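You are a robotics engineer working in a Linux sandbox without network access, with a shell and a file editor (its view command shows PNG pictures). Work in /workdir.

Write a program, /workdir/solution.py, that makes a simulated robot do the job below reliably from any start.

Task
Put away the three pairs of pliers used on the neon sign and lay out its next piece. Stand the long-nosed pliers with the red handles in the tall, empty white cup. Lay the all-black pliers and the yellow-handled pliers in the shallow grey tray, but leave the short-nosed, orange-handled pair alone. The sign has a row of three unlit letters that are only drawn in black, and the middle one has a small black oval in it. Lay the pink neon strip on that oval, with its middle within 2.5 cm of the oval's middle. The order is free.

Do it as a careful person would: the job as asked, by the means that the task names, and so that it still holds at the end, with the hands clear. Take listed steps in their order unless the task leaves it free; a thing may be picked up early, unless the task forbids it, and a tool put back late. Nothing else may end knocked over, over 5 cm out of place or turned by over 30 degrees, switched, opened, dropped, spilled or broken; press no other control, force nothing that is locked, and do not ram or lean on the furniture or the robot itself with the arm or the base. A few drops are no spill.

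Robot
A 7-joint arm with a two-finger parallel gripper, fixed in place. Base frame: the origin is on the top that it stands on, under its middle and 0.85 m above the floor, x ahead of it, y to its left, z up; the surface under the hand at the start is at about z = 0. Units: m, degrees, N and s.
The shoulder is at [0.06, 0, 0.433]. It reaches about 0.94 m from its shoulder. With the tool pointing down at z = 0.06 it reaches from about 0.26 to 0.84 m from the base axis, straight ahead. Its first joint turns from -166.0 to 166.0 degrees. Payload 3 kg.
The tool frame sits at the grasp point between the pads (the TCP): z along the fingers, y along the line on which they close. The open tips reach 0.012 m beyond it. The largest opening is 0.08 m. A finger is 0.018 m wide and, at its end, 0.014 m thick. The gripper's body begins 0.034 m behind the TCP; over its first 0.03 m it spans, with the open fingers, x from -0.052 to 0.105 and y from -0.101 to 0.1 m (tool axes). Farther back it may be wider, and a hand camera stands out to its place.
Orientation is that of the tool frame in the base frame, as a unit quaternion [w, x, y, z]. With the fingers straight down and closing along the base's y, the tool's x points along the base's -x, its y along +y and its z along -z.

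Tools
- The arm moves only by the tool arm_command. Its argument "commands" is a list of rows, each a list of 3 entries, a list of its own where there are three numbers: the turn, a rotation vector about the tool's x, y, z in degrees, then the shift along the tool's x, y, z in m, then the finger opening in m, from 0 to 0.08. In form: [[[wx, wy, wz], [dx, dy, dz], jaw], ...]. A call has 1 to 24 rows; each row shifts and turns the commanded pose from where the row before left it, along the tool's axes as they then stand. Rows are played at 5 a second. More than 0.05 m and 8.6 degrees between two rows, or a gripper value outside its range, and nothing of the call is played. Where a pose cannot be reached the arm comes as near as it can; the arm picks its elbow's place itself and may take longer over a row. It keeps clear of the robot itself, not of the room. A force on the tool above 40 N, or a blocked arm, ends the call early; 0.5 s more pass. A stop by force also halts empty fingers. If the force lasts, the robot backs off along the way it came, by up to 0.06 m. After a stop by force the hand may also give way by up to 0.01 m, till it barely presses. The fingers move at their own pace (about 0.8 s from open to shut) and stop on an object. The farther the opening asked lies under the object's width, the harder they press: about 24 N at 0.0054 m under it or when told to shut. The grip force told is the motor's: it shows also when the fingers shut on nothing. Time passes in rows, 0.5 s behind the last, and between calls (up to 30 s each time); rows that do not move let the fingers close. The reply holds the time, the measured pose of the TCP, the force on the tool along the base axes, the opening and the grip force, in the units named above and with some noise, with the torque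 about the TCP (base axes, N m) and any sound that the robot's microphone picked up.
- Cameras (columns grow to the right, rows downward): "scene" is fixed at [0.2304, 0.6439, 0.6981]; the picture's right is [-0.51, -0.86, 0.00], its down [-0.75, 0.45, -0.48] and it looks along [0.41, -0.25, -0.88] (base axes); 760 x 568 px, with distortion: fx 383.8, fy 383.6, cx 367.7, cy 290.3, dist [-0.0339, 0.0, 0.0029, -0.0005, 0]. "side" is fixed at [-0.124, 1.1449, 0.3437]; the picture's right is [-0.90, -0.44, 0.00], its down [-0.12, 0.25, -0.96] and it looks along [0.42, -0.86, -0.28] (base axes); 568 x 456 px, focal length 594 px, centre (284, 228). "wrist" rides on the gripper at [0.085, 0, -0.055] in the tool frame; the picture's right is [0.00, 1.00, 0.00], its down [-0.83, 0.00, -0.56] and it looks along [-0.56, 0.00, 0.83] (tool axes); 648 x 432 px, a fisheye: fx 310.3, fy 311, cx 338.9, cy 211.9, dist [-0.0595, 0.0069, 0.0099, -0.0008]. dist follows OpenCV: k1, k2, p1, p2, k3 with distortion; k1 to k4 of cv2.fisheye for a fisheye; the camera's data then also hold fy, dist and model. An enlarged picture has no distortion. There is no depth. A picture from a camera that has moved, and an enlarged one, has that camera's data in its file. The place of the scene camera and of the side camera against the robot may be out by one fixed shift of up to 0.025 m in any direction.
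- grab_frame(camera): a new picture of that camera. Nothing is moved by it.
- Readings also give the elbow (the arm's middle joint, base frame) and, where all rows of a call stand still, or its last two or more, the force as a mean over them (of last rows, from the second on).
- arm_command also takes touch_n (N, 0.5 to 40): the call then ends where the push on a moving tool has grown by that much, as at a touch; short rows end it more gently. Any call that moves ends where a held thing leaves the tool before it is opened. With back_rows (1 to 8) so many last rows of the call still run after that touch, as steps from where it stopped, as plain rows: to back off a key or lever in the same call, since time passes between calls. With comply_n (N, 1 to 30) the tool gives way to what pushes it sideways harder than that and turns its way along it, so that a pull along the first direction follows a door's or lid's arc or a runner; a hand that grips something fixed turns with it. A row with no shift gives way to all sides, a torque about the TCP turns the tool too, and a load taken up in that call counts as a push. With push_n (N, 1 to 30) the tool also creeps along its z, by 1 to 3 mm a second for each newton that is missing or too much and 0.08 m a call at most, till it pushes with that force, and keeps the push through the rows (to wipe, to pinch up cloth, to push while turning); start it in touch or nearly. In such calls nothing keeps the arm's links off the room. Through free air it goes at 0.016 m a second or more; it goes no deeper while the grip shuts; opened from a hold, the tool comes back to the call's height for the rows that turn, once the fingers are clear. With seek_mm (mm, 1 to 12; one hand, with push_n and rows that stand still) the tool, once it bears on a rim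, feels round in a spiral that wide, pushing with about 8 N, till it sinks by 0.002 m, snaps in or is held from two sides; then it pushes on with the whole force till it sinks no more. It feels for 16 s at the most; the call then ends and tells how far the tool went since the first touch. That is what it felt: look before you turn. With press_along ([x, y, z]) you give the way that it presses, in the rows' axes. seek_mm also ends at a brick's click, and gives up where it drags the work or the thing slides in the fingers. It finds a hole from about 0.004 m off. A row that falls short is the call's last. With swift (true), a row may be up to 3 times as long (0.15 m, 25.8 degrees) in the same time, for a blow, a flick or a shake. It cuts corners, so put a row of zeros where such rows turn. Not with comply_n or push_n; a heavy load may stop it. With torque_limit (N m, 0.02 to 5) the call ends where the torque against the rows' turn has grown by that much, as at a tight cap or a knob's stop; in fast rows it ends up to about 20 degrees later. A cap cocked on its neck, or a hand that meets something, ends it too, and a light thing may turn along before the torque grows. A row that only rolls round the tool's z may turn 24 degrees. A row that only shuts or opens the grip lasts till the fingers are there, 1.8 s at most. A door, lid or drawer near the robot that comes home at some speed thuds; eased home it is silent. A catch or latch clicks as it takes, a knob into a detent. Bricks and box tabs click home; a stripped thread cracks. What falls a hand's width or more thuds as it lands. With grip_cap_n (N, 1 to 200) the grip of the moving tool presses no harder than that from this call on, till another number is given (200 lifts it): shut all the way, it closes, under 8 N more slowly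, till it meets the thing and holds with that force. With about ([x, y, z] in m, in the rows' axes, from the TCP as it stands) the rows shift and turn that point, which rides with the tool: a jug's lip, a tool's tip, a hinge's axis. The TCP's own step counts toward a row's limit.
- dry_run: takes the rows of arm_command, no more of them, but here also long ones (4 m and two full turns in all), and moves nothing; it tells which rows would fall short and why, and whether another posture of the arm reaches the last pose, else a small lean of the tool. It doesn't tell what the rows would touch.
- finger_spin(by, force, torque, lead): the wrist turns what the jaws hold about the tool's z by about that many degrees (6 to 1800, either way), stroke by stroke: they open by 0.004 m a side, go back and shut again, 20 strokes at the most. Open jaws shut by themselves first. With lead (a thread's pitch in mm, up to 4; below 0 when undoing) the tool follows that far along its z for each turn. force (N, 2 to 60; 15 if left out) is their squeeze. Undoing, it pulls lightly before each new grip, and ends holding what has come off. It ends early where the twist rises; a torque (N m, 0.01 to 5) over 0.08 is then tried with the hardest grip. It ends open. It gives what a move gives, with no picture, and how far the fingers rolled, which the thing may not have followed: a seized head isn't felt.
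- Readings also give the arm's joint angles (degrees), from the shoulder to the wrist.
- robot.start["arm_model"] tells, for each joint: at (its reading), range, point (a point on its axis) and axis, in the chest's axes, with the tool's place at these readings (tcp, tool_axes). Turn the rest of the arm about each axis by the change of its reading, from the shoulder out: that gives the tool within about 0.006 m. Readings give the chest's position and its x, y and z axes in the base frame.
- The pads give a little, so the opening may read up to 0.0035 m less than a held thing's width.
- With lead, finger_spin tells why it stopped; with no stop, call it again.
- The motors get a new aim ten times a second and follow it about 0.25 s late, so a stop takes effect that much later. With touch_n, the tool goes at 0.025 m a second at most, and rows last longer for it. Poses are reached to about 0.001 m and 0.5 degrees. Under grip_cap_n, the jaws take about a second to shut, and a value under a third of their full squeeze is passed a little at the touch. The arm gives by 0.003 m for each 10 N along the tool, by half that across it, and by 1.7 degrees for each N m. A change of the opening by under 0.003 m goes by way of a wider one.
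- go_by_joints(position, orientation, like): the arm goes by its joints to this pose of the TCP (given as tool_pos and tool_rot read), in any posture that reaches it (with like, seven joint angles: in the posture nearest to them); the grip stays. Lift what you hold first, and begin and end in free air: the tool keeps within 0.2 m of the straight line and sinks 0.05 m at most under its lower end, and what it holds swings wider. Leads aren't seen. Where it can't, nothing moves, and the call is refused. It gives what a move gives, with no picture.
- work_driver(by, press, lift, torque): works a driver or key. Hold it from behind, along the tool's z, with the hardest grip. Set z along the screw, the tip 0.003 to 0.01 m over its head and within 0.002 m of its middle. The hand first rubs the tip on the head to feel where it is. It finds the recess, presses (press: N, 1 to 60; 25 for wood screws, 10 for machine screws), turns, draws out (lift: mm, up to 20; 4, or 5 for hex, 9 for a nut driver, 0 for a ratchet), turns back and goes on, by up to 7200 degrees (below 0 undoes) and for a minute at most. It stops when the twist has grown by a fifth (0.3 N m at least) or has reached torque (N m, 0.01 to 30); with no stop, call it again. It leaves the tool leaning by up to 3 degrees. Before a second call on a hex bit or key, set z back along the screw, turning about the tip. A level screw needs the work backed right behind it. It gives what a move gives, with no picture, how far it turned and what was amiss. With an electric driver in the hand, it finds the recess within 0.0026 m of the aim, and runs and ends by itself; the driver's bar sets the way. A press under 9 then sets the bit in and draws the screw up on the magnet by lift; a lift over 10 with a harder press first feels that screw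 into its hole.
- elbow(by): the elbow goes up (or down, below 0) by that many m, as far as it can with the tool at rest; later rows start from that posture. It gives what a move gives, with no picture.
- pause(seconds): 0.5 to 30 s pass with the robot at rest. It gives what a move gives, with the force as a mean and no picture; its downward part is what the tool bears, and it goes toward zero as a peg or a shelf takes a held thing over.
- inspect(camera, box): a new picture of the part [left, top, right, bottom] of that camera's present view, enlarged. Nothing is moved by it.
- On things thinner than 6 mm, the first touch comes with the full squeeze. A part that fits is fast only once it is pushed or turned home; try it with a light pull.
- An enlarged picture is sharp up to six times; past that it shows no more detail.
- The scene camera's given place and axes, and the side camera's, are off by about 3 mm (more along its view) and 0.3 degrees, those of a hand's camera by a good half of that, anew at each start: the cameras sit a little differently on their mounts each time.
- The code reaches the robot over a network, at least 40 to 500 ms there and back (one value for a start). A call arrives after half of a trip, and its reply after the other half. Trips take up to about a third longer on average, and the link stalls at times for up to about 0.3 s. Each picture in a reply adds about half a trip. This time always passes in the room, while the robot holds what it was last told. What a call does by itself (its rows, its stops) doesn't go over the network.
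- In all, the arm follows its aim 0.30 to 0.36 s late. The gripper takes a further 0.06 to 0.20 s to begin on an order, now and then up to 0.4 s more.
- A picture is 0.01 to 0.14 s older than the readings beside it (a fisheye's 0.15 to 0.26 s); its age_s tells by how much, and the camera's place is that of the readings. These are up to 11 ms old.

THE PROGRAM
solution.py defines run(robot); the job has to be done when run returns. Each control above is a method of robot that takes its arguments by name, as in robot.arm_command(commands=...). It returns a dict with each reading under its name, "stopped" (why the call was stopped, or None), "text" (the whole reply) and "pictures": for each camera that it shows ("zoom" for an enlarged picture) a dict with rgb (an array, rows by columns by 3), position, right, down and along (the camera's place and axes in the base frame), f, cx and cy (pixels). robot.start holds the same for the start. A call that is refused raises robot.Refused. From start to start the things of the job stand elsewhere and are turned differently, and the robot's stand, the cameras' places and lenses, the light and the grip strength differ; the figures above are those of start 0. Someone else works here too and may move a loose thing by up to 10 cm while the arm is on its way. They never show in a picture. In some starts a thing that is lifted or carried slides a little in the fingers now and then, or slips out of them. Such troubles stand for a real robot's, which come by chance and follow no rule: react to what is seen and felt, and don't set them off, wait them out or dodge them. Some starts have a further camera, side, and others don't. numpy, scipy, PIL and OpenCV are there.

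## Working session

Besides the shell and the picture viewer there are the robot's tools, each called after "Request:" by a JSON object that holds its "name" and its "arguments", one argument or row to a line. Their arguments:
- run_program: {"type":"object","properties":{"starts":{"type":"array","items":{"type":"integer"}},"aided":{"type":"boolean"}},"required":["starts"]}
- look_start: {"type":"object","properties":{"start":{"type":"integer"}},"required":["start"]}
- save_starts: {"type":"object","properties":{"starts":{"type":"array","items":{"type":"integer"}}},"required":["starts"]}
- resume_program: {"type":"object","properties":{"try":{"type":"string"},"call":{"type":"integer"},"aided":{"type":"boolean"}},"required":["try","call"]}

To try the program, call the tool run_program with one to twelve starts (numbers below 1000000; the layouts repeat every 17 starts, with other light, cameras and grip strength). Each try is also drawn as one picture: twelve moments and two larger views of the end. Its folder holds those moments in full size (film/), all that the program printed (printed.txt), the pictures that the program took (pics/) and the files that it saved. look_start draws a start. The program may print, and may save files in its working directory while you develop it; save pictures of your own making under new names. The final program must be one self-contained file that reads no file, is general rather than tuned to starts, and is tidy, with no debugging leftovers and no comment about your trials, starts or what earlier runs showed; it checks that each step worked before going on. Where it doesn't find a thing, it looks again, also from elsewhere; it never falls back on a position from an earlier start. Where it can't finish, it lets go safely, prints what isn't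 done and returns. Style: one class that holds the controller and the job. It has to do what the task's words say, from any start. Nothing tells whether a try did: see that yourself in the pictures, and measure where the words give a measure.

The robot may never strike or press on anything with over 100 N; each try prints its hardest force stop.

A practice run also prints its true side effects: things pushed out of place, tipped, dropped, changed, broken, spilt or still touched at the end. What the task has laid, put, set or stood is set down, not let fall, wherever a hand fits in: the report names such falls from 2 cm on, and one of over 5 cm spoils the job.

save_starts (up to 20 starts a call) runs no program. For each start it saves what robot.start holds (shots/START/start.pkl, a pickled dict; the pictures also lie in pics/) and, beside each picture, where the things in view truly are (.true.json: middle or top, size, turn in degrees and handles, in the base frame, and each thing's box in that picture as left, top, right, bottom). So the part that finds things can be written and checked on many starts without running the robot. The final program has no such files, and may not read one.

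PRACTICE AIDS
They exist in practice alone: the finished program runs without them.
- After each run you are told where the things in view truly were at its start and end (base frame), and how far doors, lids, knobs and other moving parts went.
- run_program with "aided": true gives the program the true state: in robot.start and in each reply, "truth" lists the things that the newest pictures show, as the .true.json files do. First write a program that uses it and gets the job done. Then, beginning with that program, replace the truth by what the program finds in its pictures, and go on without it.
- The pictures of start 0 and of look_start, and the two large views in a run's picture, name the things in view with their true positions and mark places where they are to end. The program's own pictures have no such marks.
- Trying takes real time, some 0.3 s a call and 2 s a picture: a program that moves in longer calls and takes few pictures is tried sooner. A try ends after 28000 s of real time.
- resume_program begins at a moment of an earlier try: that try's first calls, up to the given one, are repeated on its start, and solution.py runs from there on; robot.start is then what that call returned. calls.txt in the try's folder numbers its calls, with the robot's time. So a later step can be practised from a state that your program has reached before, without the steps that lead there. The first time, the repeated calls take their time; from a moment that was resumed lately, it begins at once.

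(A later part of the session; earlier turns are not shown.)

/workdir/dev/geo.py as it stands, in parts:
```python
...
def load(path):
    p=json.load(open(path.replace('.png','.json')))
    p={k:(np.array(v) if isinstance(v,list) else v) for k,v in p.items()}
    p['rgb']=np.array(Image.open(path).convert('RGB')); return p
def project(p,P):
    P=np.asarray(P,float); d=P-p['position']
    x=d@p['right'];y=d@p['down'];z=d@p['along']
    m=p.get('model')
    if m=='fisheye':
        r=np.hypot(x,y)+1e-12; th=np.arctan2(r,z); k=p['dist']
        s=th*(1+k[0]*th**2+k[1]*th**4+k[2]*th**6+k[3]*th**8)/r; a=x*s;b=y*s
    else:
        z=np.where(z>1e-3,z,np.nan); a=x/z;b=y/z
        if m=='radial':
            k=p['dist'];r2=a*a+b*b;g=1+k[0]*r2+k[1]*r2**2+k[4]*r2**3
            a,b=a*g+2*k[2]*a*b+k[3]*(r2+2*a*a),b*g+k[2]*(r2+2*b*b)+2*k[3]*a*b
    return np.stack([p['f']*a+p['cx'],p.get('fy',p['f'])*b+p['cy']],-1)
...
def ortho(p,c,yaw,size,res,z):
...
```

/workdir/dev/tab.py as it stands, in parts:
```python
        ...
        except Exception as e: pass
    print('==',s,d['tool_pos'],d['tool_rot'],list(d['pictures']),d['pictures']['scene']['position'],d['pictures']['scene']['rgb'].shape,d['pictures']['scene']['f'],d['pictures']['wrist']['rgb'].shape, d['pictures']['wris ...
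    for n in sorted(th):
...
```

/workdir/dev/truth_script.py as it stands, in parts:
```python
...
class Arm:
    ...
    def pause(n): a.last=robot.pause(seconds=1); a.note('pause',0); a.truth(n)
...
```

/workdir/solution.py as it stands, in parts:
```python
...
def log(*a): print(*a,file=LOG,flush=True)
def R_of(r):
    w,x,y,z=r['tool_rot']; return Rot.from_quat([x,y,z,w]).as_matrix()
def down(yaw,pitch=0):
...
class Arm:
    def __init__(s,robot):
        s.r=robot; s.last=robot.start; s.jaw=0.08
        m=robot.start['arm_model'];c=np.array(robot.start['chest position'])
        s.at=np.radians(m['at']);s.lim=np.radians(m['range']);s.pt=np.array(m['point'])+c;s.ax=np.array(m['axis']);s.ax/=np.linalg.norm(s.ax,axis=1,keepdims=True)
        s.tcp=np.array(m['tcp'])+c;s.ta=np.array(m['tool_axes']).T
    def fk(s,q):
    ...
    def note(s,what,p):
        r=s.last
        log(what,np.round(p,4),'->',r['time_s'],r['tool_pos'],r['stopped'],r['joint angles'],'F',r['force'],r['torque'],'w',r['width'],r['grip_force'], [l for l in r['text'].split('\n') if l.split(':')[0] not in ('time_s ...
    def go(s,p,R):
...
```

View /workdir/dev/a.png

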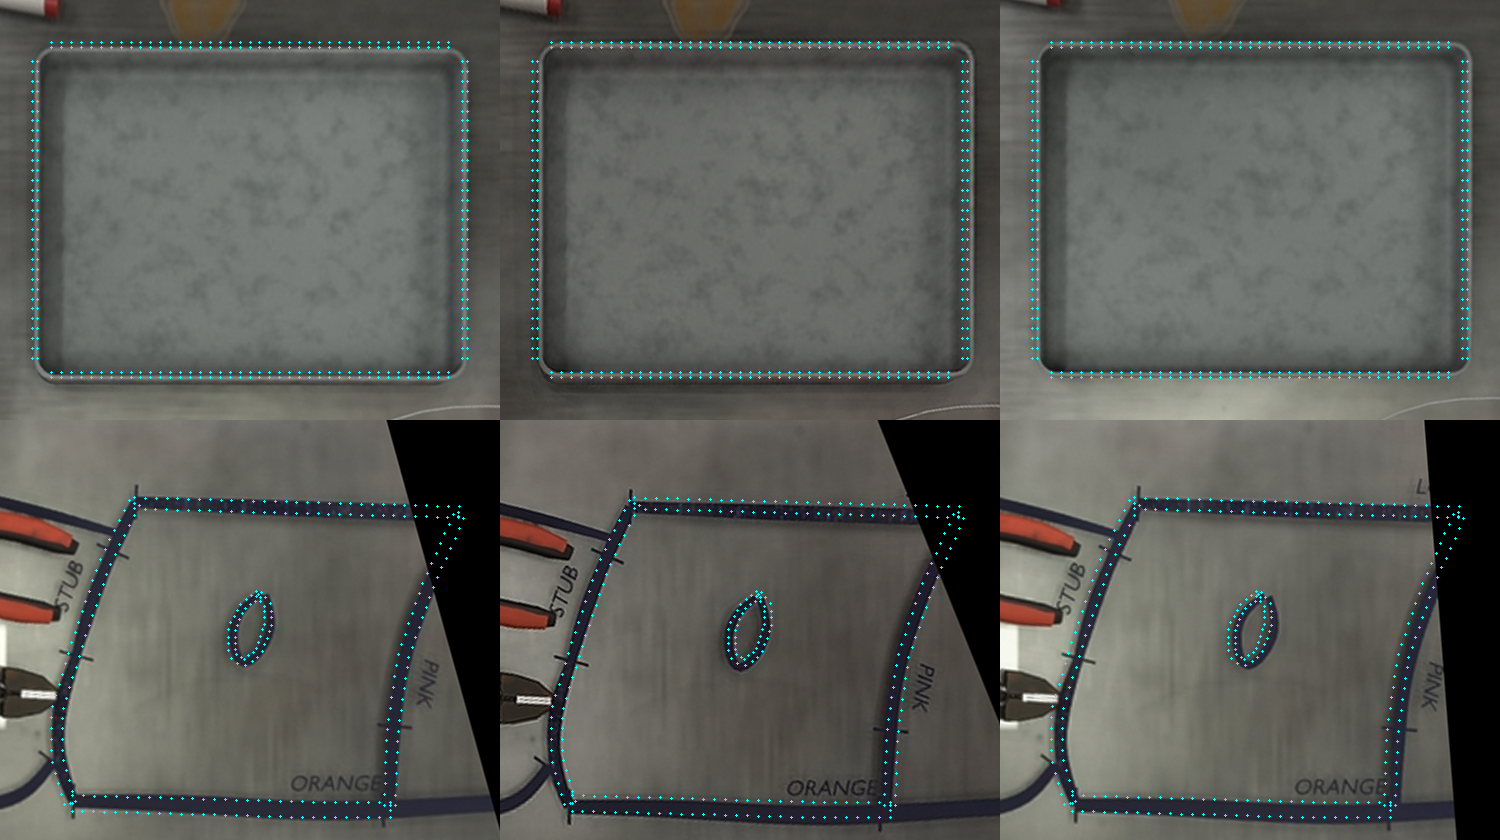

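```bash
cd /workdir
cat > dev/main.py <<'E'
"""Puts three pairs of pliers away and lays the pink neon strip on the sign's drawn oval.

Things are found by matching their outlines in pictures of the hand camera. A pose is
(x, y, yaw, gape): the place and turn of a thing's own frame, and how far pliers stand open.
"""
from collections import namedtuple
from itertools import product

import cv2
import numpy as np
from scipy.spatial import cKDTree
from scipy.spatial.transform import Rotation

MM = 0.001
UP = np.array([0.0, 0.0, 1.0])

# What goes where, in an order that frees the room beside each next pair of pliers.
GOALS = {"black": "tray", "yellow": "tray", "red": "cup", "pink": "letter"}
STEPS = {"black": "black pliers into the tray", "yellow": "yellow pliers into the tray",
         "red": "red pliers into the cup", "pink": "pink strip onto the oval"}

# Shapes in mm. Pliers have their origin at the pivot and x toward the nose, the letter at its oval.
HANDLES = {"black": [(-24, 8.5), (-50, 13.7), (-77, 18.4), (-97, 19.8), (-117, 18.6), (-131, 15.7)],
           "yellow": [(-24, 13.5), (-40, 17.7), (-58, 19.9), (-76, 18.8), (-88, 16.5)],
           "red": [(-25, 7.5), (-43, 12), (-65, 16.5), (-85, 17.3), (-102, 16)]}
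TAILS = {"black": (-152, 12), "yellow": (-93, 16), "red": (-106, 15.5)}
HEADS = {"black": (20, 26), "yellow": (22, 26), "red": (14, 64)}  # width, length
COLLAR = [(-19.5, 8), (-19.5, 19)]
STRIP = [(-50, 3), (-25, -0.6), (0, -2), (25, -0.6), (50, 3)]
LETTER = [(5, [(-52, 57), (94, 53)]), (7, [(-80, -78), (30, -81), (63, -81)]),
          (5, [(-52, 57), (-65, 31), (-78, -7), (-87, -37), (-87, -57), (-81, -78)]),
          (5, [(94, 51), (80, 20), (69, -12), (64, -47), (63, -79)]),
          (3, [(4, 16), (8, 11), (8, 2), (4, -10), (-3, -15), (-8, -11), (-8, 1), (-3, 11), (4, 16)])]
TRAY_RIM, TRAY_FLOOR = (129, 99), (122, 92)  # half sizes
CUP_RADIUS, CUP_HEIGHT, FLOOR_HEIGHT = 0.0465, 0.142, 0.004

HUES = {"red": 15, "yellow": 75, "pink": -24}  # degrees in the plane of log colour ratios
SURE = {"black": 0.72, "yellow": 0.68, "red": 0.7, "pink": 0.65, "letter": 0.6, "tray": 0.5, "cup": 0.5}

# Where along a thing it may be gripped (mm, best first), and the hand's pitches for that.
STATIONS = {"black": (-50, -42, -58, -34, -68, -80, -92), "yellow": (-35, -43, -28, -52, -62),
            "red": (-87, -82, -92), "pink": (0, -12, 12, -24, 24, -36, 36)}
PITCHES = {"black": (0, 20), "yellow": (0, 20), "red": (25, 12, 0), "pink": (0, 20)}

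CAMERA, CAMERA_PITCH, VIEW = np.array([0.085, 0.0, -0.055]), 34.3, [129, 2, 549, 422]
SHOULDER = np.array([0.06, 0.0, 0.0])
HOVER, CARRY, OVER_CUP = 0.11, 0.14, 0.24

Layer = namedtuple("Layer", "cue points normals weights")
Grasp = namedtuple("Grasp", "station flip pitch jaw")


def heading(angle):
    angle = np.radians(angle)
    return np.stack([np.cos(angle), np.sin(angle), np.zeros_like(angle)], -1)


def azimuth(place):
    return np.degrees(np.arctan2(place[..., 1], place[..., 0] - SHOULDER[0]))


def wrapped(angle):
    return (angle + 180) % 360 - 180


def turn(axis, angle):
    matrices = Rotation.from_euler(axis, np.reshape(angle, (-1, 1)), degrees=True).as_matrix()
    return matrices.reshape(np.shape(angle) + (3, 3))


def downward(yaw, pitch):
    """Tool axes with the camera looking toward yaw; a positive pitch raises the camera's side."""
    return turn("z", yaw) @ np.diag([-1.0, 1.0, -1.0]) @ turn("y", pitch)


def ground(poses):
    return np.asarray(poses)[..., :3] * [1, 1, 0]


def laid(points, poses):
    """Points (N, 3) of a thing's own frame in the base frame, at one pose or at many."""
    return points @ np.swapaxes(turn("z", poses[..., 2]), -1, -2) + ground(poses)[..., None, :]


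def along(line, step=3.0):
    """Evenly spaced points of a line given in mm, and the normals to its left."""
    line = np.array(line, float)
    run = np.r_[0, np.cumsum(np.linalg.norm(np.diff(line, axis=0), axis=1))]
    at = np.linspace(0, run[-1], int(run[-1] / step) + 2)
    points = np.stack([np.interp(at, run, line[:, 0]), np.interp(at, run, line[:, 1]), 0 * at], 1) * MM
    left = np.cross(UP, np.gradient(points, axis=0))
    return points, left / np.linalg.norm(left, axis=1, keepdims=True)


def stroke(width, line, step=3.0):
    """Rows of point and inward normal round a stroke given in mm."""
    points, left = along(line, step)
    rows = [np.c_[points + side * left * width / 2 * MM, -side * left] for side in (1, -1)]
    rows += [np.r_[points[k], side * np.cross(left[k], UP)] for k, side in ((0, 1), (-1, -1)) * 2]
    return np.vstack(rows)


def rectangle(x, y):
    """Rows of point and inward normal along a rectangle's sides, without its corners."""
    sides = ([(10 - x, -y), (x - 10, -y)], [(x, 10 - y), (x, y - 10)])
    half = np.vstack([np.hstack(along(side, 6)) for side in sides])
    return np.vstack([half, -half])


def ring(radius):
    out = heading(np.arange(0, 360, 5.0))
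    return np.c_[radius * out, -out]


def pair(width, line, gape):
    """A stroke on one half of a pair of pliers and its mirror image on the other."""
    half = (stroke(width, line).reshape(-1, 3) @ turn("z", gape / 2)).reshape(-1, 6)
    return np.vstack([half, half * [1, -1, 1, 1, -1, 1]])


class SignBench:
    """The arm's controller, its sight and the job."""

    def __init__(self, robot):
        self.robot, self.reading = robot, robot.start
        self.jaw = 0.08
        self.poses = {}
        self.leads = {name: [] for name in SURE}
        self.misses = {name: [] for name in GOALS}
        self.held = self.grasp = self.picked_at = None
        model, chest = robot.start["arm_model"], np.array(robot.start["chest position"])
        self.joint_zero, self.joint_range = np.radians(model["at"]), np.radians(model["range"])
        self.joint_points, self.joint_axes = np.array(model["point"]) + chest, np.array(model["axis"])
        self.joint_axes /= np.linalg.norm(self.joint_axes, axis=1, keepdims=True)
        self.zero_place, self.zero_axes = np.array(model["tcp"]) + chest, np.array(model["tool_axes"]).T

    # ---------------------------------------------------------------- kinematics

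    def forward(self, joints):
        """Tool places, tool axes and Jacobians for rows of joint angles."""
        spin, shift = np.tile(np.eye(3), (len(joints), 1, 1)), np.zeros((len(joints), 3))
        axes, points = [], []
        for axis, point, angle in zip(self.joint_axes, self.joint_points, (joints - self.joint_zero).T):
            axes.append(spin @ axis)
            points.append(spin @ point + shift)
            spin = spin @ Rotation.from_rotvec(np.outer(angle, axis)).as_matrix()
            shift = points[-1] - spin @ point
        places, axes, points = spin @ self.zero_place + shift, np.stack(axes, 1), np.stack(points, 1)
        jacobians = np.concatenate([np.cross(axes, places[:, None] - points), axes], 2)
        return places, spin @ self.zero_axes, jacobians.transpose(0, 2, 1)

    def inverse(self, places, axes):
        """Elbow-up joint angles for rows of tool poses, and which of the poses they reach."""
        joints = np.tile(np.radians([0, 25, 0, 110, 0, 45, 0]), (len(places), 1))
        low, high = (self.joint_range + [0.05, -0.05]).T
        roll = azimuth(places) - np.degrees(np.arctan2(-axes[:, 0, 1], axes[:, 1, 1]))
        middle = np.degrees(self.joint_range[6].mean())
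        joints[:, 0], joints[:, 6] = np.radians([azimuth(places), wrapped(roll - middle) + middle])
        scale = np.array([1, 1, 1, 0.3, 0.3, 0.3])
        for k in range(60):
            joints = np.clip(joints, low, high)
            at, spin, jacobian = self.forward(joints)
            error = np.c_[places - at, Rotation.from_matrix(axes @ spin.transpose(0, 2, 1)).as_rotvec()] * scale
            jacobian *= scale[:, None]
            upright = -0.3 * (k < 40) * joints * np.eye(7)[2]
            wanted = error[..., None] - jacobian @ upright[..., None]
            damped = jacobian @ jacobian.transpose(0, 2, 1) + 4e-4 * np.eye(6)
            step = upright + (jacobian.transpose(0, 2, 1) @ np.linalg.solve(damped, wanted))[..., 0]
            joints = joints + step / np.maximum(1, np.abs(step).max(axis=1, keepdims=True) / 0.3)
        return np.clip(joints, low, high), (np.linalg.norm(error, axis=1) < MM) & (np.abs(joints[:, 2]) < 0.5)

    def reachable(self, places, axes):
        return self.inverse(places + 0.008 * heading(azimuth(places)), axes)[1]

    def clear_of_cup(self, places, axes):
        """Whether the hand can come down to these poses without meeting the cup."""
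        if "cup" not in self.poses:
            return np.ones(len(places), bool)
        wall = np.vstack([ring(CUP_RADIUS)[::4, :3] + z * UP for z in (0.05, 0.1, CUP_HEIGHT)])
        x, y, _ = np.moveaxis((laid(wall, self.poses["cup"]) - places[:, None]) @ axes, -1, 0)
        return ~((x > -0.07) & (x < 0.135) & (np.abs(y) < 0.11)).any(axis=1)

    # ---------------------------------------------------------------- motion

    @property
    def place(self):
        return np.array(self.reading["tool_pos"])

    @property
    def axes(self):
        return Rotation.from_quat(np.roll(self.reading["tool_rot"], -1)).as_matrix()

    def take(self, reading):
        """Keeps a reply, and gives up the step if the held thing is gone."""
        self.reading = reading
        if self.held and reading["width"] < self.least_width(self.held):
            name, self.held = self.held, None
            self.poses.pop(name, None)
            self.leads[name] = [self.place, self.picked_at[0]]
            raise RuntimeError("it slipped out of the fingers")

    @staticmethod
    def least_width(name):
        return 0.003 if name == "pink" else 0.02

    def slide(self, place, axes=None, step=0.04, touch=None):
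        """Moves in a straight line; tells whether it got there without a stop."""
        start, shift = self.axes, place - self.place
        twist = Rotation.from_matrix(start.T @ (start if axes is None else axes)).as_rotvec()
        count = int(max(np.linalg.norm(shift) / step, np.degrees(np.linalg.norm(twist)) / 8)) + 1
        rows = [[np.degrees(twist / count).tolist(),
                 (shift / count @ start @ Rotation.from_rotvec(twist * k / count).as_matrix()).tolist(), self.jaw]
                for k in range(count)]
        guard = {"touch_n": touch} if touch else {}
        for k in range(0, count, 24):
            self.take(self.robot.arm_command(commands=rows[k:k + 24], **guard))
            if self.reading["stopped"]:
                return False
        return True

    def set_jaw(self, width):
        self.jaw = float(width)
        self.take(self.robot.arm_command(commands=[[[0, 0, 0], [0, 0, 0], self.jaw]] * 3))

    def rise(self, height):
        if self.place[2] < height - 0.005:
            self.slide(ground(self.place) + height * UP, step=0.02 if self.held else 0.04)

    def travel(self, place, axes):
        """Goes to a pose by the joints, high enough to clear what stands on the way."""
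        joints, reached = self.inverse(place[None], axes[None])
        if not reached[0]:
            raise RuntimeError("a pose is out of reach")
        path = self.forward(np.linspace(np.radians(self.reading["joint angles"]), joints[0], 15))[0]
        near_cup = "cup" not in self.poses or np.linalg.norm(ground(path) - ground(self.poses["cup"]), axis=1).min() < 0.21
        sag = min(path[0, 2], path[-1, 2]) - path[:, 2].min()
        height = (OVER_CUP if near_cup else CARRY) + sag
        if np.linalg.norm(ground(path - path[0]), axis=1).max() < 0.03:
            height = min(height, place[2])
        self.rise(height)
        above = ground(place) + max(height, place[2]) * UP
        joints, reached = self.inverse(above[None], axes[None])
        if not reached[0]:
            raise RuntimeError("a pose is out of reach")
        self.take(self.robot.go_by_joints(position=above.tolist(), like=np.degrees(joints[0]).tolist(),
                                          orientation=np.roll(Rotation.from_matrix(axes).as_quat(), 1).tolist()))
        if self.reading["stopped"] or (above[2] > place[2] and not self.slide(place, axes)):
            raise RuntimeError("the arm was stopped on its way")

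    def lower(self, place, axes, force):
        """Feels its way down to a place; gives the height of the first touch, or None."""
        for goal, step in ((place + 0.03 * UP, 0.01), (place, 0.004)):
            if not self.slide(goal, axes, step, touch=force):
                height = self.place[2]
                self.slide(self.place + MM * UP)
                return height
        return None

    # ---------------------------------------------------------------- shapes

    @staticmethod
    def layers(name, gape):
        """A thing's visible edges, grouped by the cue that shows them; the first group leads the search."""
        def layer(cue, height, *parts):
            rows = np.vstack([part for part, _ in parts])
            weights = np.concatenate([np.full(len(part), weight) for part, weight in parts])
            return Layer(cue, rows[:, :3] + height * UP, rows[:, 3:], weights)

        if name == "black":
            return [layer("dark", 0.01, (pair(10, HANDLES[name], gape), 1), (stroke(19, [(1, 0), (19, 0)]), 1))]
        if name in HANDLES:
            sleeves = [layer(name, 0.011, (pair(7.5, np.add(HANDLES[name], (0, 1.4)), gape), 1))]
            return sleeves + [layer("dark", 0.011, (pair(5.5, COLLAR, gape), 1.5))] * (name == "yellow")
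        if name == "pink":
            return [layer(name, 0.011, (stroke(7, STRIP), 1))]
        if name == "letter":
            return [layer("dark", FLOOR_HEIGHT, *[(stroke(width, line, 5), 1) for width, line in LETTER])]
        if name == "tray":
            inner, outer = rectangle(*np.subtract(TRAY_RIM, 1.5)), rectangle(*np.add(TRAY_RIM, 1.5))
            return [layer("lines", 0.02, (inner, 1), (outer, 1)), layer("dark", 0.02, (inner, 1))]
        return [layer("lines", CUP_HEIGHT, (ring(CUP_RADIUS), 1),
                      (ring(CUP_RADIUS - 0.007), -0.4), (ring(CUP_RADIUS + 0.007), -0.4))]

    @staticmethod
    def body(name, gape):
        """Points round all of a loose thing, in its own frame."""
        if name == "pink":
            return stroke(8, STRIP)[:, :3]
        width, length = HEADS[name]
        return np.vstack([pair(11, HANDLES[name] + [TAILS[name]], gape), stroke(width, [(-24, 0), (length, 0)])])[:, :3]

    @staticmethod
    def footprint(grasp):
        """Points under both open fingers, in the gripped thing's frame."""
        lean = -np.cos(np.radians(grasp.flip)) * np.sin(np.radians(grasp.pitch)) * 0.003
        x, y = np.meshgrid(np.linspace(-0.009, 0.009, 5) + grasp.station + lean, np.linspace(0, 0.014, 4) + grasp.jaw / 2)
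        finger = np.c_[x.ravel(), y.ravel(), np.zeros(x.size)]
        return np.vstack([finger, finger * [1, -1, 1]])

    @staticmethod
    def hand_at(poses, grasp):
        """The tool's place on the ground and its axes when it grips a thing at these poses."""
        yaw = poses[..., 2]
        return ground(poses) + grasp.station * heading(yaw), downward(yaw + grasp.flip, grasp.pitch)

    def room(self, name, points):
        """Least distance of each set of points from the other loose things."""
        others = [laid(self.body(other, pose[3]), pose) for other, pose in self.poses.items() if other in GOALS and other != name]
        return cKDTree(np.vstack(others + [UP])).query(points)[0].min(axis=-1)

    def room_in_tray(self, points):
        """Least distance of each set of points inside the edge of the tray's floor."""
        tray = self.poses["tray"]
        local = (points - ground(tray)) @ turn("z", tray[2])
        return (np.multiply(TRAY_FLOOR, MM) - np.abs(local[..., :2])).min(axis=(-1, -2))

    # ---------------------------------------------------------------- sight

    def photograph(self):
        """A picture of the hand camera with an image for each cue: darkness and the three colours."""
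        self.take(self.robot.pause(seconds=0.5))
        return self.with_cues(self.robot.inspect(camera="wrist", box=VIEW)["pictures"]["zoom"])

    @staticmethod
    def with_cues(picture):
        logs = np.log(cv2.GaussianBlur(np.float32(picture["rgb"]), (0, 0), 0.7) + 8)
        colour = logs[..., 0] - logs[..., 1] + 1j * (logs[..., 1] - logs[..., 2])
        grey = colour[np.abs(colour) <= np.percentile(np.abs(colour), 60)]
        colour -= np.median(grey.real) + 1j * np.median(grey.imag)
        cues = {"dark": -logs.max(axis=2), "lines": -logs.max(axis=2), "hue": np.float32(np.angle(colour, deg=True))}
        for name, hue in HUES.items():
            cues[name] = np.float32(np.abs(colour) * np.exp(-(wrapped(cues["hue"] - hue) / 20) ** 2))
        return {**picture, **cues}

    @staticmethod
    def sample(picture, cue, points):
        """A cue's values at base-frame points (M, N, 3); NaN outside the picture."""
        x, y, z = ((points - picture["position"]) @ np.array(picture[axis]) for axis in ("right", "down", "along"))
        scale = picture["f"] / np.maximum(z, 1e-4)
        u, v = (np.float32(np.clip(a * scale + picture[c], -9, 9999)) for a, c in ((x, "cx"), (y, "cy")))
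        return cv2.remap(picture[cue], u, v, cv2.INTER_LINEAR, borderValue=np.nan)

    def agreement(self, picture, layers, spins, shifts):
        """How well (up to 1) the picture shows these edges under each rigid placement."""
        total, spins = 0, np.swapaxes(spins, -1, -2)
        for layer in layers:
            points = layer.points @ spins + shifts[:, None]
            reach = max(0.0012, 1.1 * np.linalg.norm(points[0].mean(axis=0) - picture["position"]) / picture["f"])

            def rise(ways):
                ahead, behind = (self.sample(picture, layer.cue, points + d * ways @ spins) for d in (reach, -reach))
                return np.nan_to_num(ahead - behind)

            across = rise(layer.normals)
            if layer.cue == "lines":
                lengthwise = rise(np.cross(layer.normals, UP))
                votes = (across ** 2 - lengthwise ** 2) / (across ** 2 + lengthwise ** 2 + 0.04 ** 2)
            else:
                votes = across / np.hypot(across, 0.15)
            total = total + votes @ layer.weights
        return total / sum(layer.weights.clip(0).sum() for layer in layers)

    @staticmethod
    def climb(score, start, steps):
        """The best score near a start and where it lies, by ever finer grids."""
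        grid, best = np.array(list(product(*[(0, -1, 1, -2, 2) if step else (0,) for step in steps]))), start
        for k in range(5):
            trials = best + grid * steps * 0.55 ** k
            scores = score(trials)
            best = trials[np.argmax(scores)]
        return scores.max(), best

    def candidates(self, picture, name, layer, centre, span):
        """Rough poses within span of a centre, from correlating edge directions in a plan view."""
        size, cell = np.linalg.norm(layer.points[:, :2], axis=1).max(), 0.003 if name == "tray" else 0.002
        count = cv2.getOptimalDFTSize(int(2 * (span + size) / cell))
        ticks = (np.arange(count) - count // 2) * cell
        x, y = np.meshgrid(centre[0] + ticks, centre[1] + ticks)
        soft = {**picture, "soft": cv2.GaussianBlur(picture[layer.cue], (0, 0), 0.7)}
        plan = self.sample(soft, "soft", np.dstack([x, y, np.full_like(x, layer.points[0, 2])]))
        slope_y, slope_x = np.nan_to_num(np.gradient(cv2.GaussianBlur(plan, (5, 5), 0.8)))
        power, faint = (2, 0.015 ** 2) if layer.cue == "lines" else (1, 0.04)
        field = (slope_x + 1j * slope_y) ** power
        field /= np.abs(field) + faint
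        spectra = [cv2.dft(cv2.GaussianBlur(np.float32(part), (0, 0), 0.6)) for part in (field.real, field.imag)]
        best, best_yaw = np.full(x.shape, -1, np.float32), np.zeros(x.shape)
        for yaw in np.arange(0, {"cup": 1, "tray": 180}.get(name, 360), np.degrees(2.5 * cell / size)):
            columns, rows, _ = np.round(layer.points @ turn("z", -yaw) / cell).astype(int).T
            normals = layer.weights * (layer.normals @ turn("z", -yaw) @ [1, 1j, 0]) ** power
            total = 0
            for spectrum, part in zip(spectra, (normals.real, normals.imag)):
                kernel = np.zeros(x.shape, np.float32)
                np.add.at(kernel, (rows, columns), part)
                total = total + cv2.mulSpectrums(spectrum, cv2.dft(kernel), 0, conjB=True)
            score = cv2.idft(total, flags=cv2.DFT_REAL_OUTPUT)
            best_yaw[score > best] = yaw
            best = np.maximum(best, score)
        best[np.hypot(x - centre[0], y - centre[1]) > span] = -1
        peaks = np.flatnonzero(best == cv2.dilate(best, np.ones((7, 7), np.uint8)))
        return [(x.flat[k], y.flat[k], best_yaw.flat[k]) for k in peaks[np.argsort(-best.flat[peaks])[:6]]]

    def match(self, picture, name, centre, span, gape=0):
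        """The score and pose of the likeliest place of a thing within span of a centre."""
        layers = self.layers(name, gape)
        steps = np.array([0.0015, 0.0015, float(name != "cup"), 0])

        def score(poses):
            return self.agreement(picture, layers, turn("z", poses[:, 2]), ground(poses))

        found = [self.climb(score, np.r_[rough, gape], steps) for rough in self.candidates(picture, name, layers[0], centre, span)]
        found = [(quality, pose) for quality, pose in found if self.has_hue(picture, name, layers[0], pose)]
        return max(found, key=lambda entry: entry[0], default=(0, None))

    def has_hue(self, picture, name, layer, pose):
        if name not in HUES:
            return True
        hues = self.sample(picture, "hue", laid(layer.points + 0.003 * layer.normals, pose)[None])
        return np.mean(np.abs(wrapped(hues - HUES[name])) < 16) > 0.5
E
cat > dev/evalvis.py <<'E'
import sys,glob,time,json,pickle
from geo import load
from main import *
class Fake: start=pickle.load(open('/workdir/shots/0/start.pkl','rb'))
B=SignBench(Fake)
REF={'black':(0.524,0.055,88.2),'yellow':(0.56,-0.051,110.8),'red':(0.453,-0.016,-101.6),'pink':(0.397,0.328,90),'letter':(0.4955,0.170,90),'tray':(0.412,0.65,0)}
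def truth(s):
    meta=json.load(open(f'../runs/007_start{s}/meta.json'));T={t['name']:t for t in meta[0][1]}
    t=T['black side pliers'];c=np.array(t['centre'][:2]);rot=t['yaw']-87
    out={k:np.r_[laid(np.array([[v[0]-0.528,v[1]+0.007,0]]),np.r_[c,rot])[0,:2],v[2]+rot,0] for k,v in REF.items()}
    out['cup']=np.r_[T['white pen cup']['top'][:2],0,0]; return out
def allm(p,name,c,span,gape=0):
    L=B.layers(name,gape)
    sc=lambda P:B.agreement(p,L,turn('z',P[:,2]),ground(P))
    f=[B.climb(sc,np.r_[r,gape],np.array([.0015,.0015,float(name!='cup'),0])) for r in B.candidates(p,name,L[0],c,span)]
    return sorted(f,key=lambda x:-x[0])
def hue(p,name,pose):
    l=B.layers(name,0)[0]; P=laid(l.points+0.003*l.normals,pose)[None]
    return np.nanmedian(B.sample(p,'hue',P))
if __name__=='__main__':
  names=sys.argv[2].split(',')
  for s in map(int,sys.argv[1].split(',')):
    f=sorted(glob.glob(f'../runs/007_start{s}/pics/*zoom.png'));T=truth(s)
    P=[B.with_cues(load(x)) for x in f]
    for name in names:
        line=[];t0=time.time()
        for i in [0,1,2,3]+{'cup':[4],'tray':[5],'pink':[6],'letter':[7]}.get(name,[7,8]):
            p=P[i]
            if i<4: c=np.array([0.06,0])+0.62*heading(-45+45*i)[:2];span=0.45
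            else: c=T[name][:2];span=0.13
            r=allm(p,name,c,span)
            good=[x for x in r if np.linalg.norm(x[1][:2]-T[name][:2])<0.012 and (name in('cup','tray') or abs(wrapped(x[1][2]-T[name][2]))<15)]
            bad=[x for x in r if np.linalg.norm(x[1][:2]-T[name][:2])>0.025 or (name not in ('cup','tray') and abs(wrapped(x[1][2]-T[name][2]))>30)]
            g=f'{good[0][0]*100:.0f}' if good else '--'
            if good and name in HUES: g+=f'h{hue(p,name,good[0][1]):.0f}'
            e=''
            if bad and name in HUES and bad[0][0]>.55: e=f'h{hue(p,name,bad[0][1]):.0f}'
            if i>=4 and good: d=good[0][1]-T[name]; e+=f'({d[0]*1e3:.0f},{d[1]*1e3:.0f},{(d[2]+90)%180-90:.1f})'
            line.append(f'{g}/{bad[0][0]*100 if bad else 0:.0f}{e}')
        print(s,name.ljust(6),' '.join(line),f'{time.time()-t0:.0f}s',flush=True)
E
cd dev; export OMP_NUM_THREADS=1; (python3 evalvis.py 1,2,5,11 black,yellow,red,pink,letter,tray,cup > e1.txt 2>&1 &  python3 evalvis.py 25,44,63,82 black,yellow,red,pink,letter,tray,cup > e2.txt 2>&1; wait); cat e1.txt e2.txt | sort -s -k2,2
```

```text
1 black  --/66 96/72 88/58 --/52 91/43(-1,1,-0.2) 76/49(0,-1,-0.3) 2s
2 black  --/66 96/72 89/60 --/51 91/40(-2,-1,-0.5) 73/50(2,1,-0.4) 2s
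5 black  95/66 88/59 --/52 --/60 92/42(1,1,-0.4) 74/53(-1,-4,-0.7) 3s
11 black  --/65 96/76 90/61 --/54 87/42(1,-2,0.0) 71/52(3,-4,-1.1) 2s
25 black  --/66 95/70 89/60 --/55 91/44(1,2,-0.5) 75/49(0,2,-0.5) 2s
44 black  --/66 95/70 89/59 --/52 91/42(-2,1,0.0) 71/52(2,-5,-0.6) 2s
63 black  --/67 95/75 87/56 --/52 92/42(-0,-0,-0.0) 66/51(-0,1,0.3) 2s
82 black  --/65 96/69 88/61 --/51 89/42(-2,3,-0.1) 71/48(-0,2,0.2) 2s
1 cup    --/45 --/41 63/40 76/37 74/21(0,-3,0.0) 0s
2 cup    --/44 --/40 --/41 77/41 78/24(2,-2,0.0) 0s
5 cup    --/36 --/41 59/30 79/35 73/24(0,-1,0.0) 0s
11 cup    --/45 --/37 67/40 84/37 93/26(1,-2,0.0) 0s
25 cup    --/46 --/40 --/39 84/35 93/27(-1,-2,0.0) 0s
44 cup    --/45 --/43 69/41 60/35 70/20(-1,-0,0.0) 0s
63 cup    --/46 --/39 --/44 69/32 75/20(0,-3,0.0) 0s
82 cup    --/41 --/41 59/43 71/39 75/20(-0,-1,0.0) 0s
1 letter --/31 90/51 92/50 --/27 68/37(-0,-0,-0.3) 2s
2 letter --/31 90/51 92/50 --/26 69/39(-1,-2,-0.4) 2s
5 letter 92/51 92/49 --/27 --/26 70/37(2,1,-0.2) 2s
11 letter --/32 91/51 93/51 --/28 69/37(2,-2,-0.2) 2s
25 letter --/30 89/50 91/49 --/25 72/40(2,0,-0.2) 2s
44 letter --/30 90/51 91/48 --/26 72/39(-1,1,-0.2) 2s
63 letter --/29 91/51 92/49 --/26 71/39(-0,-1,-0.1) 2s
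82 letter --/31 91/52 93/50 --/29 72/37(-1,1,-0.3) 2s
1 pink   --/24 --/60h-21 87h-19/20 87h-21/18 91h-21/12(-1,1,-0.3) 1s
2 pink   --/26 --/62h-21 87h-20/19 88h-21/18 92h-22/14(0,-0,-0.5) 1s
5 pink   90h-21/25 85h-18/17 --/44 --/18 92h-21/12(3,1,-0.4) 1s
11 pink   --/29 --/29 88h-21/20 88h-22/19 93h-23/14(2,1,-0.4) 1s
25 pink   --/25 --/61h-21 85h-18/22 86h-21/21 91h-21/13(1,4,-0.3) 1s
44 pink   --/22 --/57h-21 86h-18/19 86h-21/22 91h-21/12(-0,1,-0.3) 1s
63 pink   --/20 90h-22/29 85h-19/13 88h-21/16 92h-22/12(0,0,-0.2) 1s
82 pink   --/31 --/60h-23 88h-21/17 88h-22/20 92h-23/12(-1,3,-0.3) 1s
1 red    --/35 95h15/65h16 95h15/64h15 --/43 93h17/47(-2,-1,-0.5) 82h18/47(1,-3,-0.1) 2s
2 red    --/40 95h14/65h14 95h14/64h14 --/40 93h16/47(-3,-3,-0.5) 82h18/46(3,-2,0.1) 2s
5 red    95h15/63h16 --/64h15 --/42 --/45 92h16/47(-1,0,-0.4) 76h17/47(-1,-1,0.1) 2s
11 red    --/37 95h13/67h14 95h14/65h14 --/42 92h15/48(1,-3,-0.2) 79h17/49(2,-2,0.7) 2s
25 red    --/33 94h15/63h16 94h14/63h15 --/40 93h17/47(0,-0,-0.3) 82h18/46(1,1,0.4) 2s
44 red    --/39 95h15/64h16 95h15/63h15 --/40 93h17/47(-3,-2,-0.1) 77h18/48(0,-1,0.2) 2s
63 red    96h15/42 95h15/64h15 85h14/64h14 --/40 93h16/47(-2,-2,-0.3) 78h18/46(0,-4,0.6) 2s
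82 red    --/33 95h13/66h14 95h13/64h13 --/41 92h15/47(-2,-0,0.1) 81h16/47(1,-1,0.4) 2s
1 tray   --/38 --/44 55/38 62/56 79/38(-0,-8,-0.2) 2s
2 tray   --/36 --/44 53/37 60/50 78/40(0,-8,-0.1) 2s
5 tray   --/43 62/36 75/41 --/35 90/39(1,-1,0.2) 1s
11 tray   --/37 --/42 47/44 65/54 93/46(3,0,0.1) 1s
25 tray   --/40 --/44 53/35 53/54 77/38(1,-4,-0.0) 1s
44 tray   --/38 --/45 56/35 58/56 77/35(0,-7,0.0) 2s
63 tray   --/37 --/44 61/36 67/44 90/37(1,-3,0.0) 1s
82 tray   --/36 --/44 62/38 60/52 92/38(-1,-0,0.1) 2s
1 yellow 68h71/69h70 85h74/69h74 86h75/42 --/40 78h76/67h76(1,2,-2.0) 74h78/57h78(1,1,-0.7) 2s
2 yellow 70h72/70h71 85h74/69h74 86h74/42 --/39 77h76/67h76(-1,0,-2.4) 74h78/58h78(2,2,-0.7) 2s
5 yellow 85h73/70h73 --/42 --/43 --/7 78h76/67h76(3,-1,-2.3) 70h77/55h77(5,1,-1.8) 2s
11 yellow --/73h72 86h74/72h74 83h74/41 --/39 79h76/64h76(3,0,-1.7) 71h77/50(4,3,-2.7) 2s
25 yellow 67h70/69h70 83h73/66h73 87h74/40 --/37 79h76/67h76(3,2,-1.9) 75h77/58h77(3,5,-2.9) 2s
44 yellow 70h72/70h71 85h74/66h74 87h74/37 --/36 79h76/68h77(1,0,-1.7) 73h78/55h78(4,3,-1.9) 1s
63 yellow 76h73/72h73 85h73/68h73 --/41 --/40 78h75/68h75(2,-0,-2.1) 71h78/52(3,2,-1.9) 2s
82 yellow 65h71/66h71 85h73/71h73 84h74/41 --/41 77h75/63h75(-0,4,-1.6) 74h77/57h77(3,3,-2.7) 1s
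```

```bash
cd /workdir/dev; cat > prof.py <<'E'
from evalvis import *
from geo import ortho
from PIL import Image
ims=[]
for s,i in ((1,5),(2,5),(1,3),(11,2)):
    f=sorted(glob.glob(f'../runs/007_start{s}/pics/*zoom.png'));T=truth(s)['tray'];p=load(f[i])
    o=ortho(p,T[:2],T[2],(0.32,0.26),0.0008,0.02).astype(float); m=o.mean(); o=np.clip((o-m)*2.5+128,0,255).astype(np.uint8).copy()
    for sx,sy in ((1,1),(-1,1),(1,-1),(-1,-1)): cv2.drawMarker(o,(int(200+sx*129/.8),int(162+sy*99/.8)),(0,255,255),0,14)
    ims.append(o)
top=np.hstack(ims)
ims=[]
for s,i in ((1,7),(5,7),(1,8),(25,8)):
    f=sorted(glob.glob(f'../runs/007_start{s}/pics/*zoom.png'));T=truth(s)['yellow'];p=B.with_cues(load(f[i]))
    sc,T=B.match(p,'yellow',T,0.05)
    res=0.00035
    o=ortho(p,T[:2]-0.033*heading(T[2])[:2],T[2],(400*res+1e-6,220*res+1e-6),res,0.011).copy()
    for l in B.layers('yellow',0):
        for e in l.points: cv2.circle(o,(int(200+(e[0]+0.033)/res),int(110-e[1]/res)),1,(0,255,255),-1)
    ims.append(o)
Image.fromarray(np.vstack([top,np.hstack(ims)])).save('a.png')
E
python3 prof.py
```

```text
(no output)
```

View /workdir/dev/a.png

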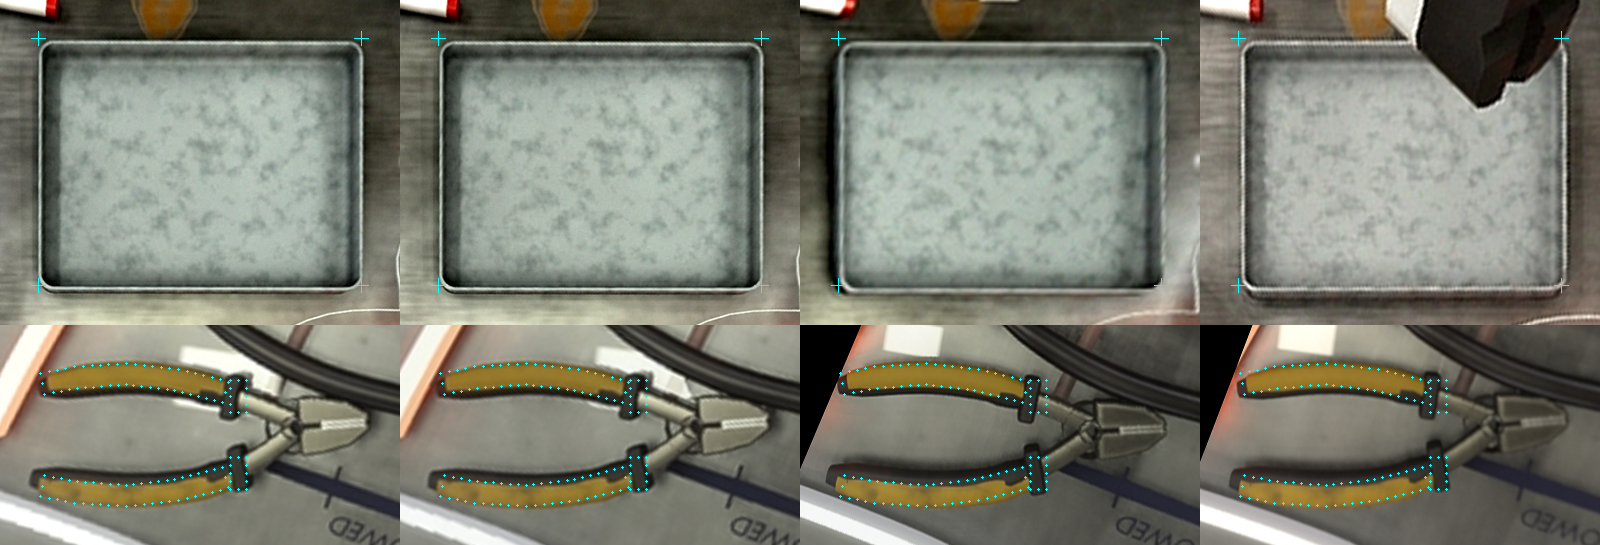

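```bash
cd /workdir/dev; cat > fit.py <<'E'
from evalvis import *
import main
S=(1,2,5,11,25,44,63,82)
D={s:([B.with_cues(load(x)) for x in sorted(glob.glob(f'../runs/007_start{s}/pics/*zoom.png'))],truth(s)) for s in S}
def L(cue,z,rows,w=1): return Layer(cue,rows[:,:3]+z*UP,rows[:,3:],np.full(len(rows),w))
res=[]
for z in np.arange(0.010,0.024,0.002):
  for hx in (127,128,129,130):
    for hy in (97,98,99,100):
      lay=[L('dark',z,rectangle(hx-1.5,hy-1.5)),L('dark',z,rectangle(hx+1.5,hy+1.5)*[1,1,1,-1,-1,-1])]
      t=[]
      for s in S:
        P,T=D[s]
        for i in (5,3 if s!=5 else 2):
          g=np.array([[a,b,0,0] for a in (-.001,0,.001) for b in (-.001,0,.001)])+T['tray']
          t.append(B.agreement(P[i],lay,turn('z',g[:,2]),ground(g)).max())
      res.append((np.mean(t),z,hx,hy))
for r in sorted(res)[::-1][:6]: print(np.round(r,3))
# yellow
def ysc(H,C,cw,w):
    lay=[L('yellow',.011,pair(w,np.add(H,(0,1.4)),0)),L('dark',.011,pair(cw,C,0),1.5)]
    t=[]
    for s in S[:5]:
        P,T=D[s]
        for i in (7,8):
            sc=lambda Q:B.agreement(P[i],lay,turn('z',Q[:,2]),ground(Q))
            t.append(B.climb(sc,T['yellow']+[0.002,0.001,-2,0],np.array([.001,.001,.7,0]))[0])
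    return np.mean(t)
H=np.array(HANDLES['yellow'],float);C=np.array(COLLAR,float)
x=np.r_[H.ravel(),C.ravel(),5.5,7.5]
f=lambda x:ysc(x[:10].reshape(-1,2),x[10:14].reshape(-1,2),x[14],x[15])
b=f(x);print(b)
for st in (1.5,0.7):
  for k in (0,1,3,5,7,8,9,10,11,12,13,14,15):
    for d in (st,-st):
        y=x.copy();y[k]+=d;v=f(y)
        if v>b+0.002: b,x=v,y;break
  print(b,x.round(1))
E
OMP_NUM_THREADS=1 python3 fit.py
```

```text
[4.56e-01 1.80e-02 1.29e+02 9.90e+01]
[4.49e-01 2.00e-02 1.28e+02 9.90e+01]
[4.42e-01 1.80e-02 1.28e+02 9.90e+01]
[4.35e-01 2.00e-02 1.29e+02 9.90e+01]
[4.35e-01 1.80e-02 1.30e+02 9.90e+01]
[4.18e-01 2.00e-02 1.28e+02 9.80e+01]
0.7562683496259333
0.8164998857068433 [-22.5  15.  -40.   19.2 -58.   19.9 -76.   18.8 -88.   16.5 -21.    8.
 -18.   19.    5.5   7.5]
0.840322887143774 [-23.2  15.  -40.   19.2 -58.   19.9 -76.   18.8 -88.   16.5 -20.3   7.3
 -18.   19.    5.5   7.5]
```

```bash
cd /workdir/dev; python3 - <<'E'
s=open('main.py').read()
s=s.replace('[(-24, 13.5), (-40, 17.7), (-58, 19.9)','[(-23, 15), (-40, 19), (-58, 19.9)')
s=s.replace('COLLAR = [(-19.5, 8), (-19.5, 19)]','COLLAR = [(-20.5, 7.5), (-18, 19)]')
s=s.replace('''return [layer("lines", 0.02, (inner, 1), (outer, 1)), layer("dark", 0.02, (inner, 1))]''','''return [layer("lines", 0.018, (inner, 0.5), (outer, 0.5)), layer("light", 0.018, (inner * [1, 1, 1, -1, -1, -1], 1), (outer, 1))]''')
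s=s.replace('"lines": -logs.max(axis=2),','"light": logs.max(axis=2), "lines": -logs.max(axis=2),')
open('main.py','w').write(s)
E
export OMP_NUM_THREADS=1; (python3 evalvis.py 1,2,5,11 yellow,tray > e1.txt 2>&1 &  python3 evalvis.py 25,44,63,82 yellow,tray > e2.txt 2>&1; wait); cat e1.txt e2.txt | sort -s -k2,2
```

```text
1 tray   --/19 --/33 57/32 63/31 --/20 2s
2 tray   --/20 --/33 55/34 --/26 54/21(1,-8,-0.2) 2s
5 tray   --/33 42/28 55/23 --/19 69/36(2,-1,-0.1) 2s
11 tray   --/19 --/30 54/30 --/24 --/19 2s
25 tray   --/19 --/32 51/24 34/29 86/22(2,2,-0.0) 2s
44 tray   --/19 --/32 --/29 --/28 43/45(0,8,0.2) 2s
63 tray   --/25 --/32 59/22 57/24 85/34(1,-2,0.1) 2s
82 tray   --/19 --/32 --/28 35/34 55/35(-0,-5,0.2) 2s
1 yellow 72h71/71h70 85h74/67h74 89h75/42 --/40 86h76/68h76(0,2,-2.0) 82h78/63h78(3,1,-2.6) 2s
2 yellow 73h72/72h71 86h74/67h74 88h74/40 --/39 86h76/69h76(-1,-0,-1.7) 83h78/63h78(4,2,-2.7) 2s
5 yellow 87h73/68h73 --/43 --/42 --/6 87h76/71h76(3,-0,-1.7) 81h78/63h78(5,-0,-2.3) 2s
11 yellow --/76h72 87h74/72h74 88h75/40 --/38 87h76/71h76(3,-0,-2.0) 81h77/64h77(4,3,-2.5) 2s
25 yellow 70h70/70h70 83h73/64h73 89h74/39 --/36 85h76/68h76(3,2,-1.6) 81h77/65h77(3,5,-2.6) 2s
44 yellow 74h71/72h71 86h74/66h74 89h74/41 --/34 85h77/70h77(1,0,-1.6) 81h78/64h78(4,2,-1.7) 2s
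63 yellow 79h73/74h73 86h73/67h73 --/43 --/40 86h76/71h75(2,-0,-1.6) 81h78/64h78(3,1,-2.0) 2s
82 yellow 69h71/69h70 86h73/71h74 88h74/42 --/41 86h76/69h75(0,3,-1.9) 82h77/62h77(3,3,-2.5) 2s
```

```bash
cd /workdir/dev; python3 - <<'E'
s=open('main.py').read()
a=s.index('    def candidates(');b=s.index('    def match(')
s=s[:a]+'''    def candidates(self, picture, name, layers, centre, span):
        """Rough poses within span of a centre, from correlating edge directions in a plan view."""
        size, cell = np.linalg.norm(layers[0].points[:, :2], axis=1).max(), 0.002
        count = cv2.getOptimalDFTSize(int(2 * (span + size) / cell))
        ticks = (np.arange(count) - count // 2) * cell
        x, y = np.meshgrid(centre[0] + ticks, centre[1] + ticks)
        channels = []
        for layer in layers:
            plan = self.sample(picture, layer.cue, np.dstack([x, y, np.full_like(x, layer.points[0, 2])]))
            slope_y, slope_x = np.nan_to_num(np.gradient(cv2.GaussianBlur(plan, (5, 5), 0.8)))
            power, faint = (2, 0.015 ** 2) if layer.cue == "lines" else (1, 0.04)
            field = (slope_x + 1j * slope_y) ** power
            field /= np.abs(field) + faint
            channels += [(layer, power, part, cv2.dft(cv2.GaussianBlur(np.float32(part(field)), (0, 0), 0.6)))
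                         for part in (np.real, np.imag)]
        best, best_yaw = np.full(x.shape, -1, np.float32), np.zeros(x.shape)
        for yaw in np.arange(0, {"cup": 1, "tray": 180}.get(name, 360), np.degrees(2 * cell / size)):
            total, spin = 0, turn("z", yaw).T
            for layer, power, part, spectrum in channels:
                columns, rows, _ = np.round(layer.points @ spin / cell).astype(int).T
                kernel = np.zeros(x.shape, np.float32)
                np.add.at(kernel, (rows, columns), layer.weights * part((layer.normals @ spin @ [1, 1j, 0]) ** power))
                total = total + cv2.mulSpectrums(spectrum, cv2.dft(kernel), 0, conjB=True)
            score = cv2.idft(total, flags=cv2.DFT_REAL_OUTPUT)
            best_yaw[score > best] = yaw
            best = np.maximum(best, score)
        best[np.hypot(x - centre[0], y - centre[1]) > span] = -1
        peaks = np.flatnonzero(best == cv2.dilate(best, np.ones((5, 5), np.uint8)))
        return [(x.flat[k], y.flat[k], best_yaw.flat[k]) for k in peaks[np.argsort(-best.flat[peaks])[:6]]]

'''+s[b:]
s=s.replace('self.candidates(picture, name, layers[0], centre','self.candidates(picture, name, layers, centre')
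s=s.replace('np.subtract(TRAY_RIM, 1.5)','np.subtract(TRAY_RIM, 1.8)').replace('np.add(TRAY_RIM, 1.5)','np.add(TRAY_RIM, 1.8)')
open('main.py','w').write(s)
s=open('evalvis.py').read().replace('name,L[0],c','name,L,c');open('evalvis.py','w').write(s)
E
export OMP_NUM_THREADS=1; (python3 evalvis.py 1,2,5,11 yellow,tray,cup,black > e1.txt 2>&1 &  python3 evalvis.py 25,44,63,82 yellow,tray,cup > e2.txt 2>&1; wait); cat e1.txt e2.txt | sort -s -k2,2
```

```text
1 black  --/66 96/72 88/58 --/52 91/42(-1,1,-0.2) 76/55(0,-1,-0.3) 3s
2 black  --/66 96/72 89/59 --/51 91/42(-2,-1,-0.5) 73/49(2,1,-0.4) 3s
5 black  95/66 88/59 --/52 --/60 92/42(1,1,-0.4) 74/53(-1,-4,-0.7) 3s
11 black  --/65 96/76 90/61 --/54 87/42(1,-2,0.0) 71/57(3,-4,-1.0) 3s
1 cup    --/45 --/41 63/40 76/37 74/21(0,-3,0.0) 0s
2 cup    --/44 --/40 --/41 77/41 78/24(2,-2,0.0) 0s
5 cup    --/36 --/41 58/30 79/35 73/25(0,-1,0.0) 0s
11 cup    --/45 --/37 67/40 84/37 93/26(1,-2,0.0) 0s
25 cup    --/46 --/40 --/39 84/35 93/27(-1,-2,0.0) 0s
44 cup    --/45 --/43 69/41 60/35 71/23(0,-2,0.0) 0s
63 cup    --/46 --/39 --/44 69/32 75/20(0,-3,0.0) 0s
82 cup    --/41 --/41 59/43 71/39 75/20(-0,-1,0.0) 0s
1 tray   --/24 --/35 60/36 67/32 91/0(1,-1,-0.1) 5s
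2 tray   --/25 --/35 59/36 57/31 90/0(1,-2,-0.2) 5s
5 tray   --/35 66/30 57/33 --/28 72/0(2,-1,-0.0) 5s
11 tray   --/25 --/33 57/32 71/38 89/47(4,1,0.1) 5s
25 tray   --/24 --/33 55/34 51/31 87/0(2,2,-0.0) 5s
44 tray   --/25 --/34 53/32 57/29 86/0(1,-0,0.1) 5s
63 tray   --/27 --/34 65/38 60/0 86/37(1,-2,0.1) 5s
82 tray   --/22 --/34 67/39 61/35 91/0(-0,1,0.2) 5s
1 yellow 72h71/71h70 85h74/67h74 89h75/42 --/40 86h76/68h76(0,2,-2.0) 82h78/63h78(3,2,-2.7) 3s
2 yellow 73h72/72h71 86h74/67h74 88h74/41 --/39 86h76/69h76(-1,-0,-1.8) 83h78/62h78(4,2,-2.5) 3s
5 yellow 87h73/68h73 --/43 --/42 --/29 87h76/71h76(3,-0,-1.7) 81h78/63h78(5,-0,-2.3) 3s
11 yellow --/76h72 87h74/72h74 88h75/41 --/39 86h76/71h76(3,-1,-2.0) 70h77/64h77(2,-0,0.7) 3s
25 yellow 70h70/70h70 83h73/64h73 89h74/39 --/36 85h76/68h76(2,2,-1.6) 81h77/65h77(3,5,-2.5) 3s
44 yellow 74h71/72h71 86h74/66h74 89h74/41 --/35 85h77/70h77(1,0,-1.6) 81h78/64h78(4,2,-1.7) 3s
63 yellow 79h73/74h73 86h73/67h73 --/42 --/40 86h76/71h75(2,-0,-1.5) 81h78/64h78(3,1,-2.2) 3s
82 yellow 69h71/69h70 86h73/71h74 88h74/42 --/41 86h76/69h75(0,3,-1.8) 82h77/62h77(3,3,-2.4) 3s
```

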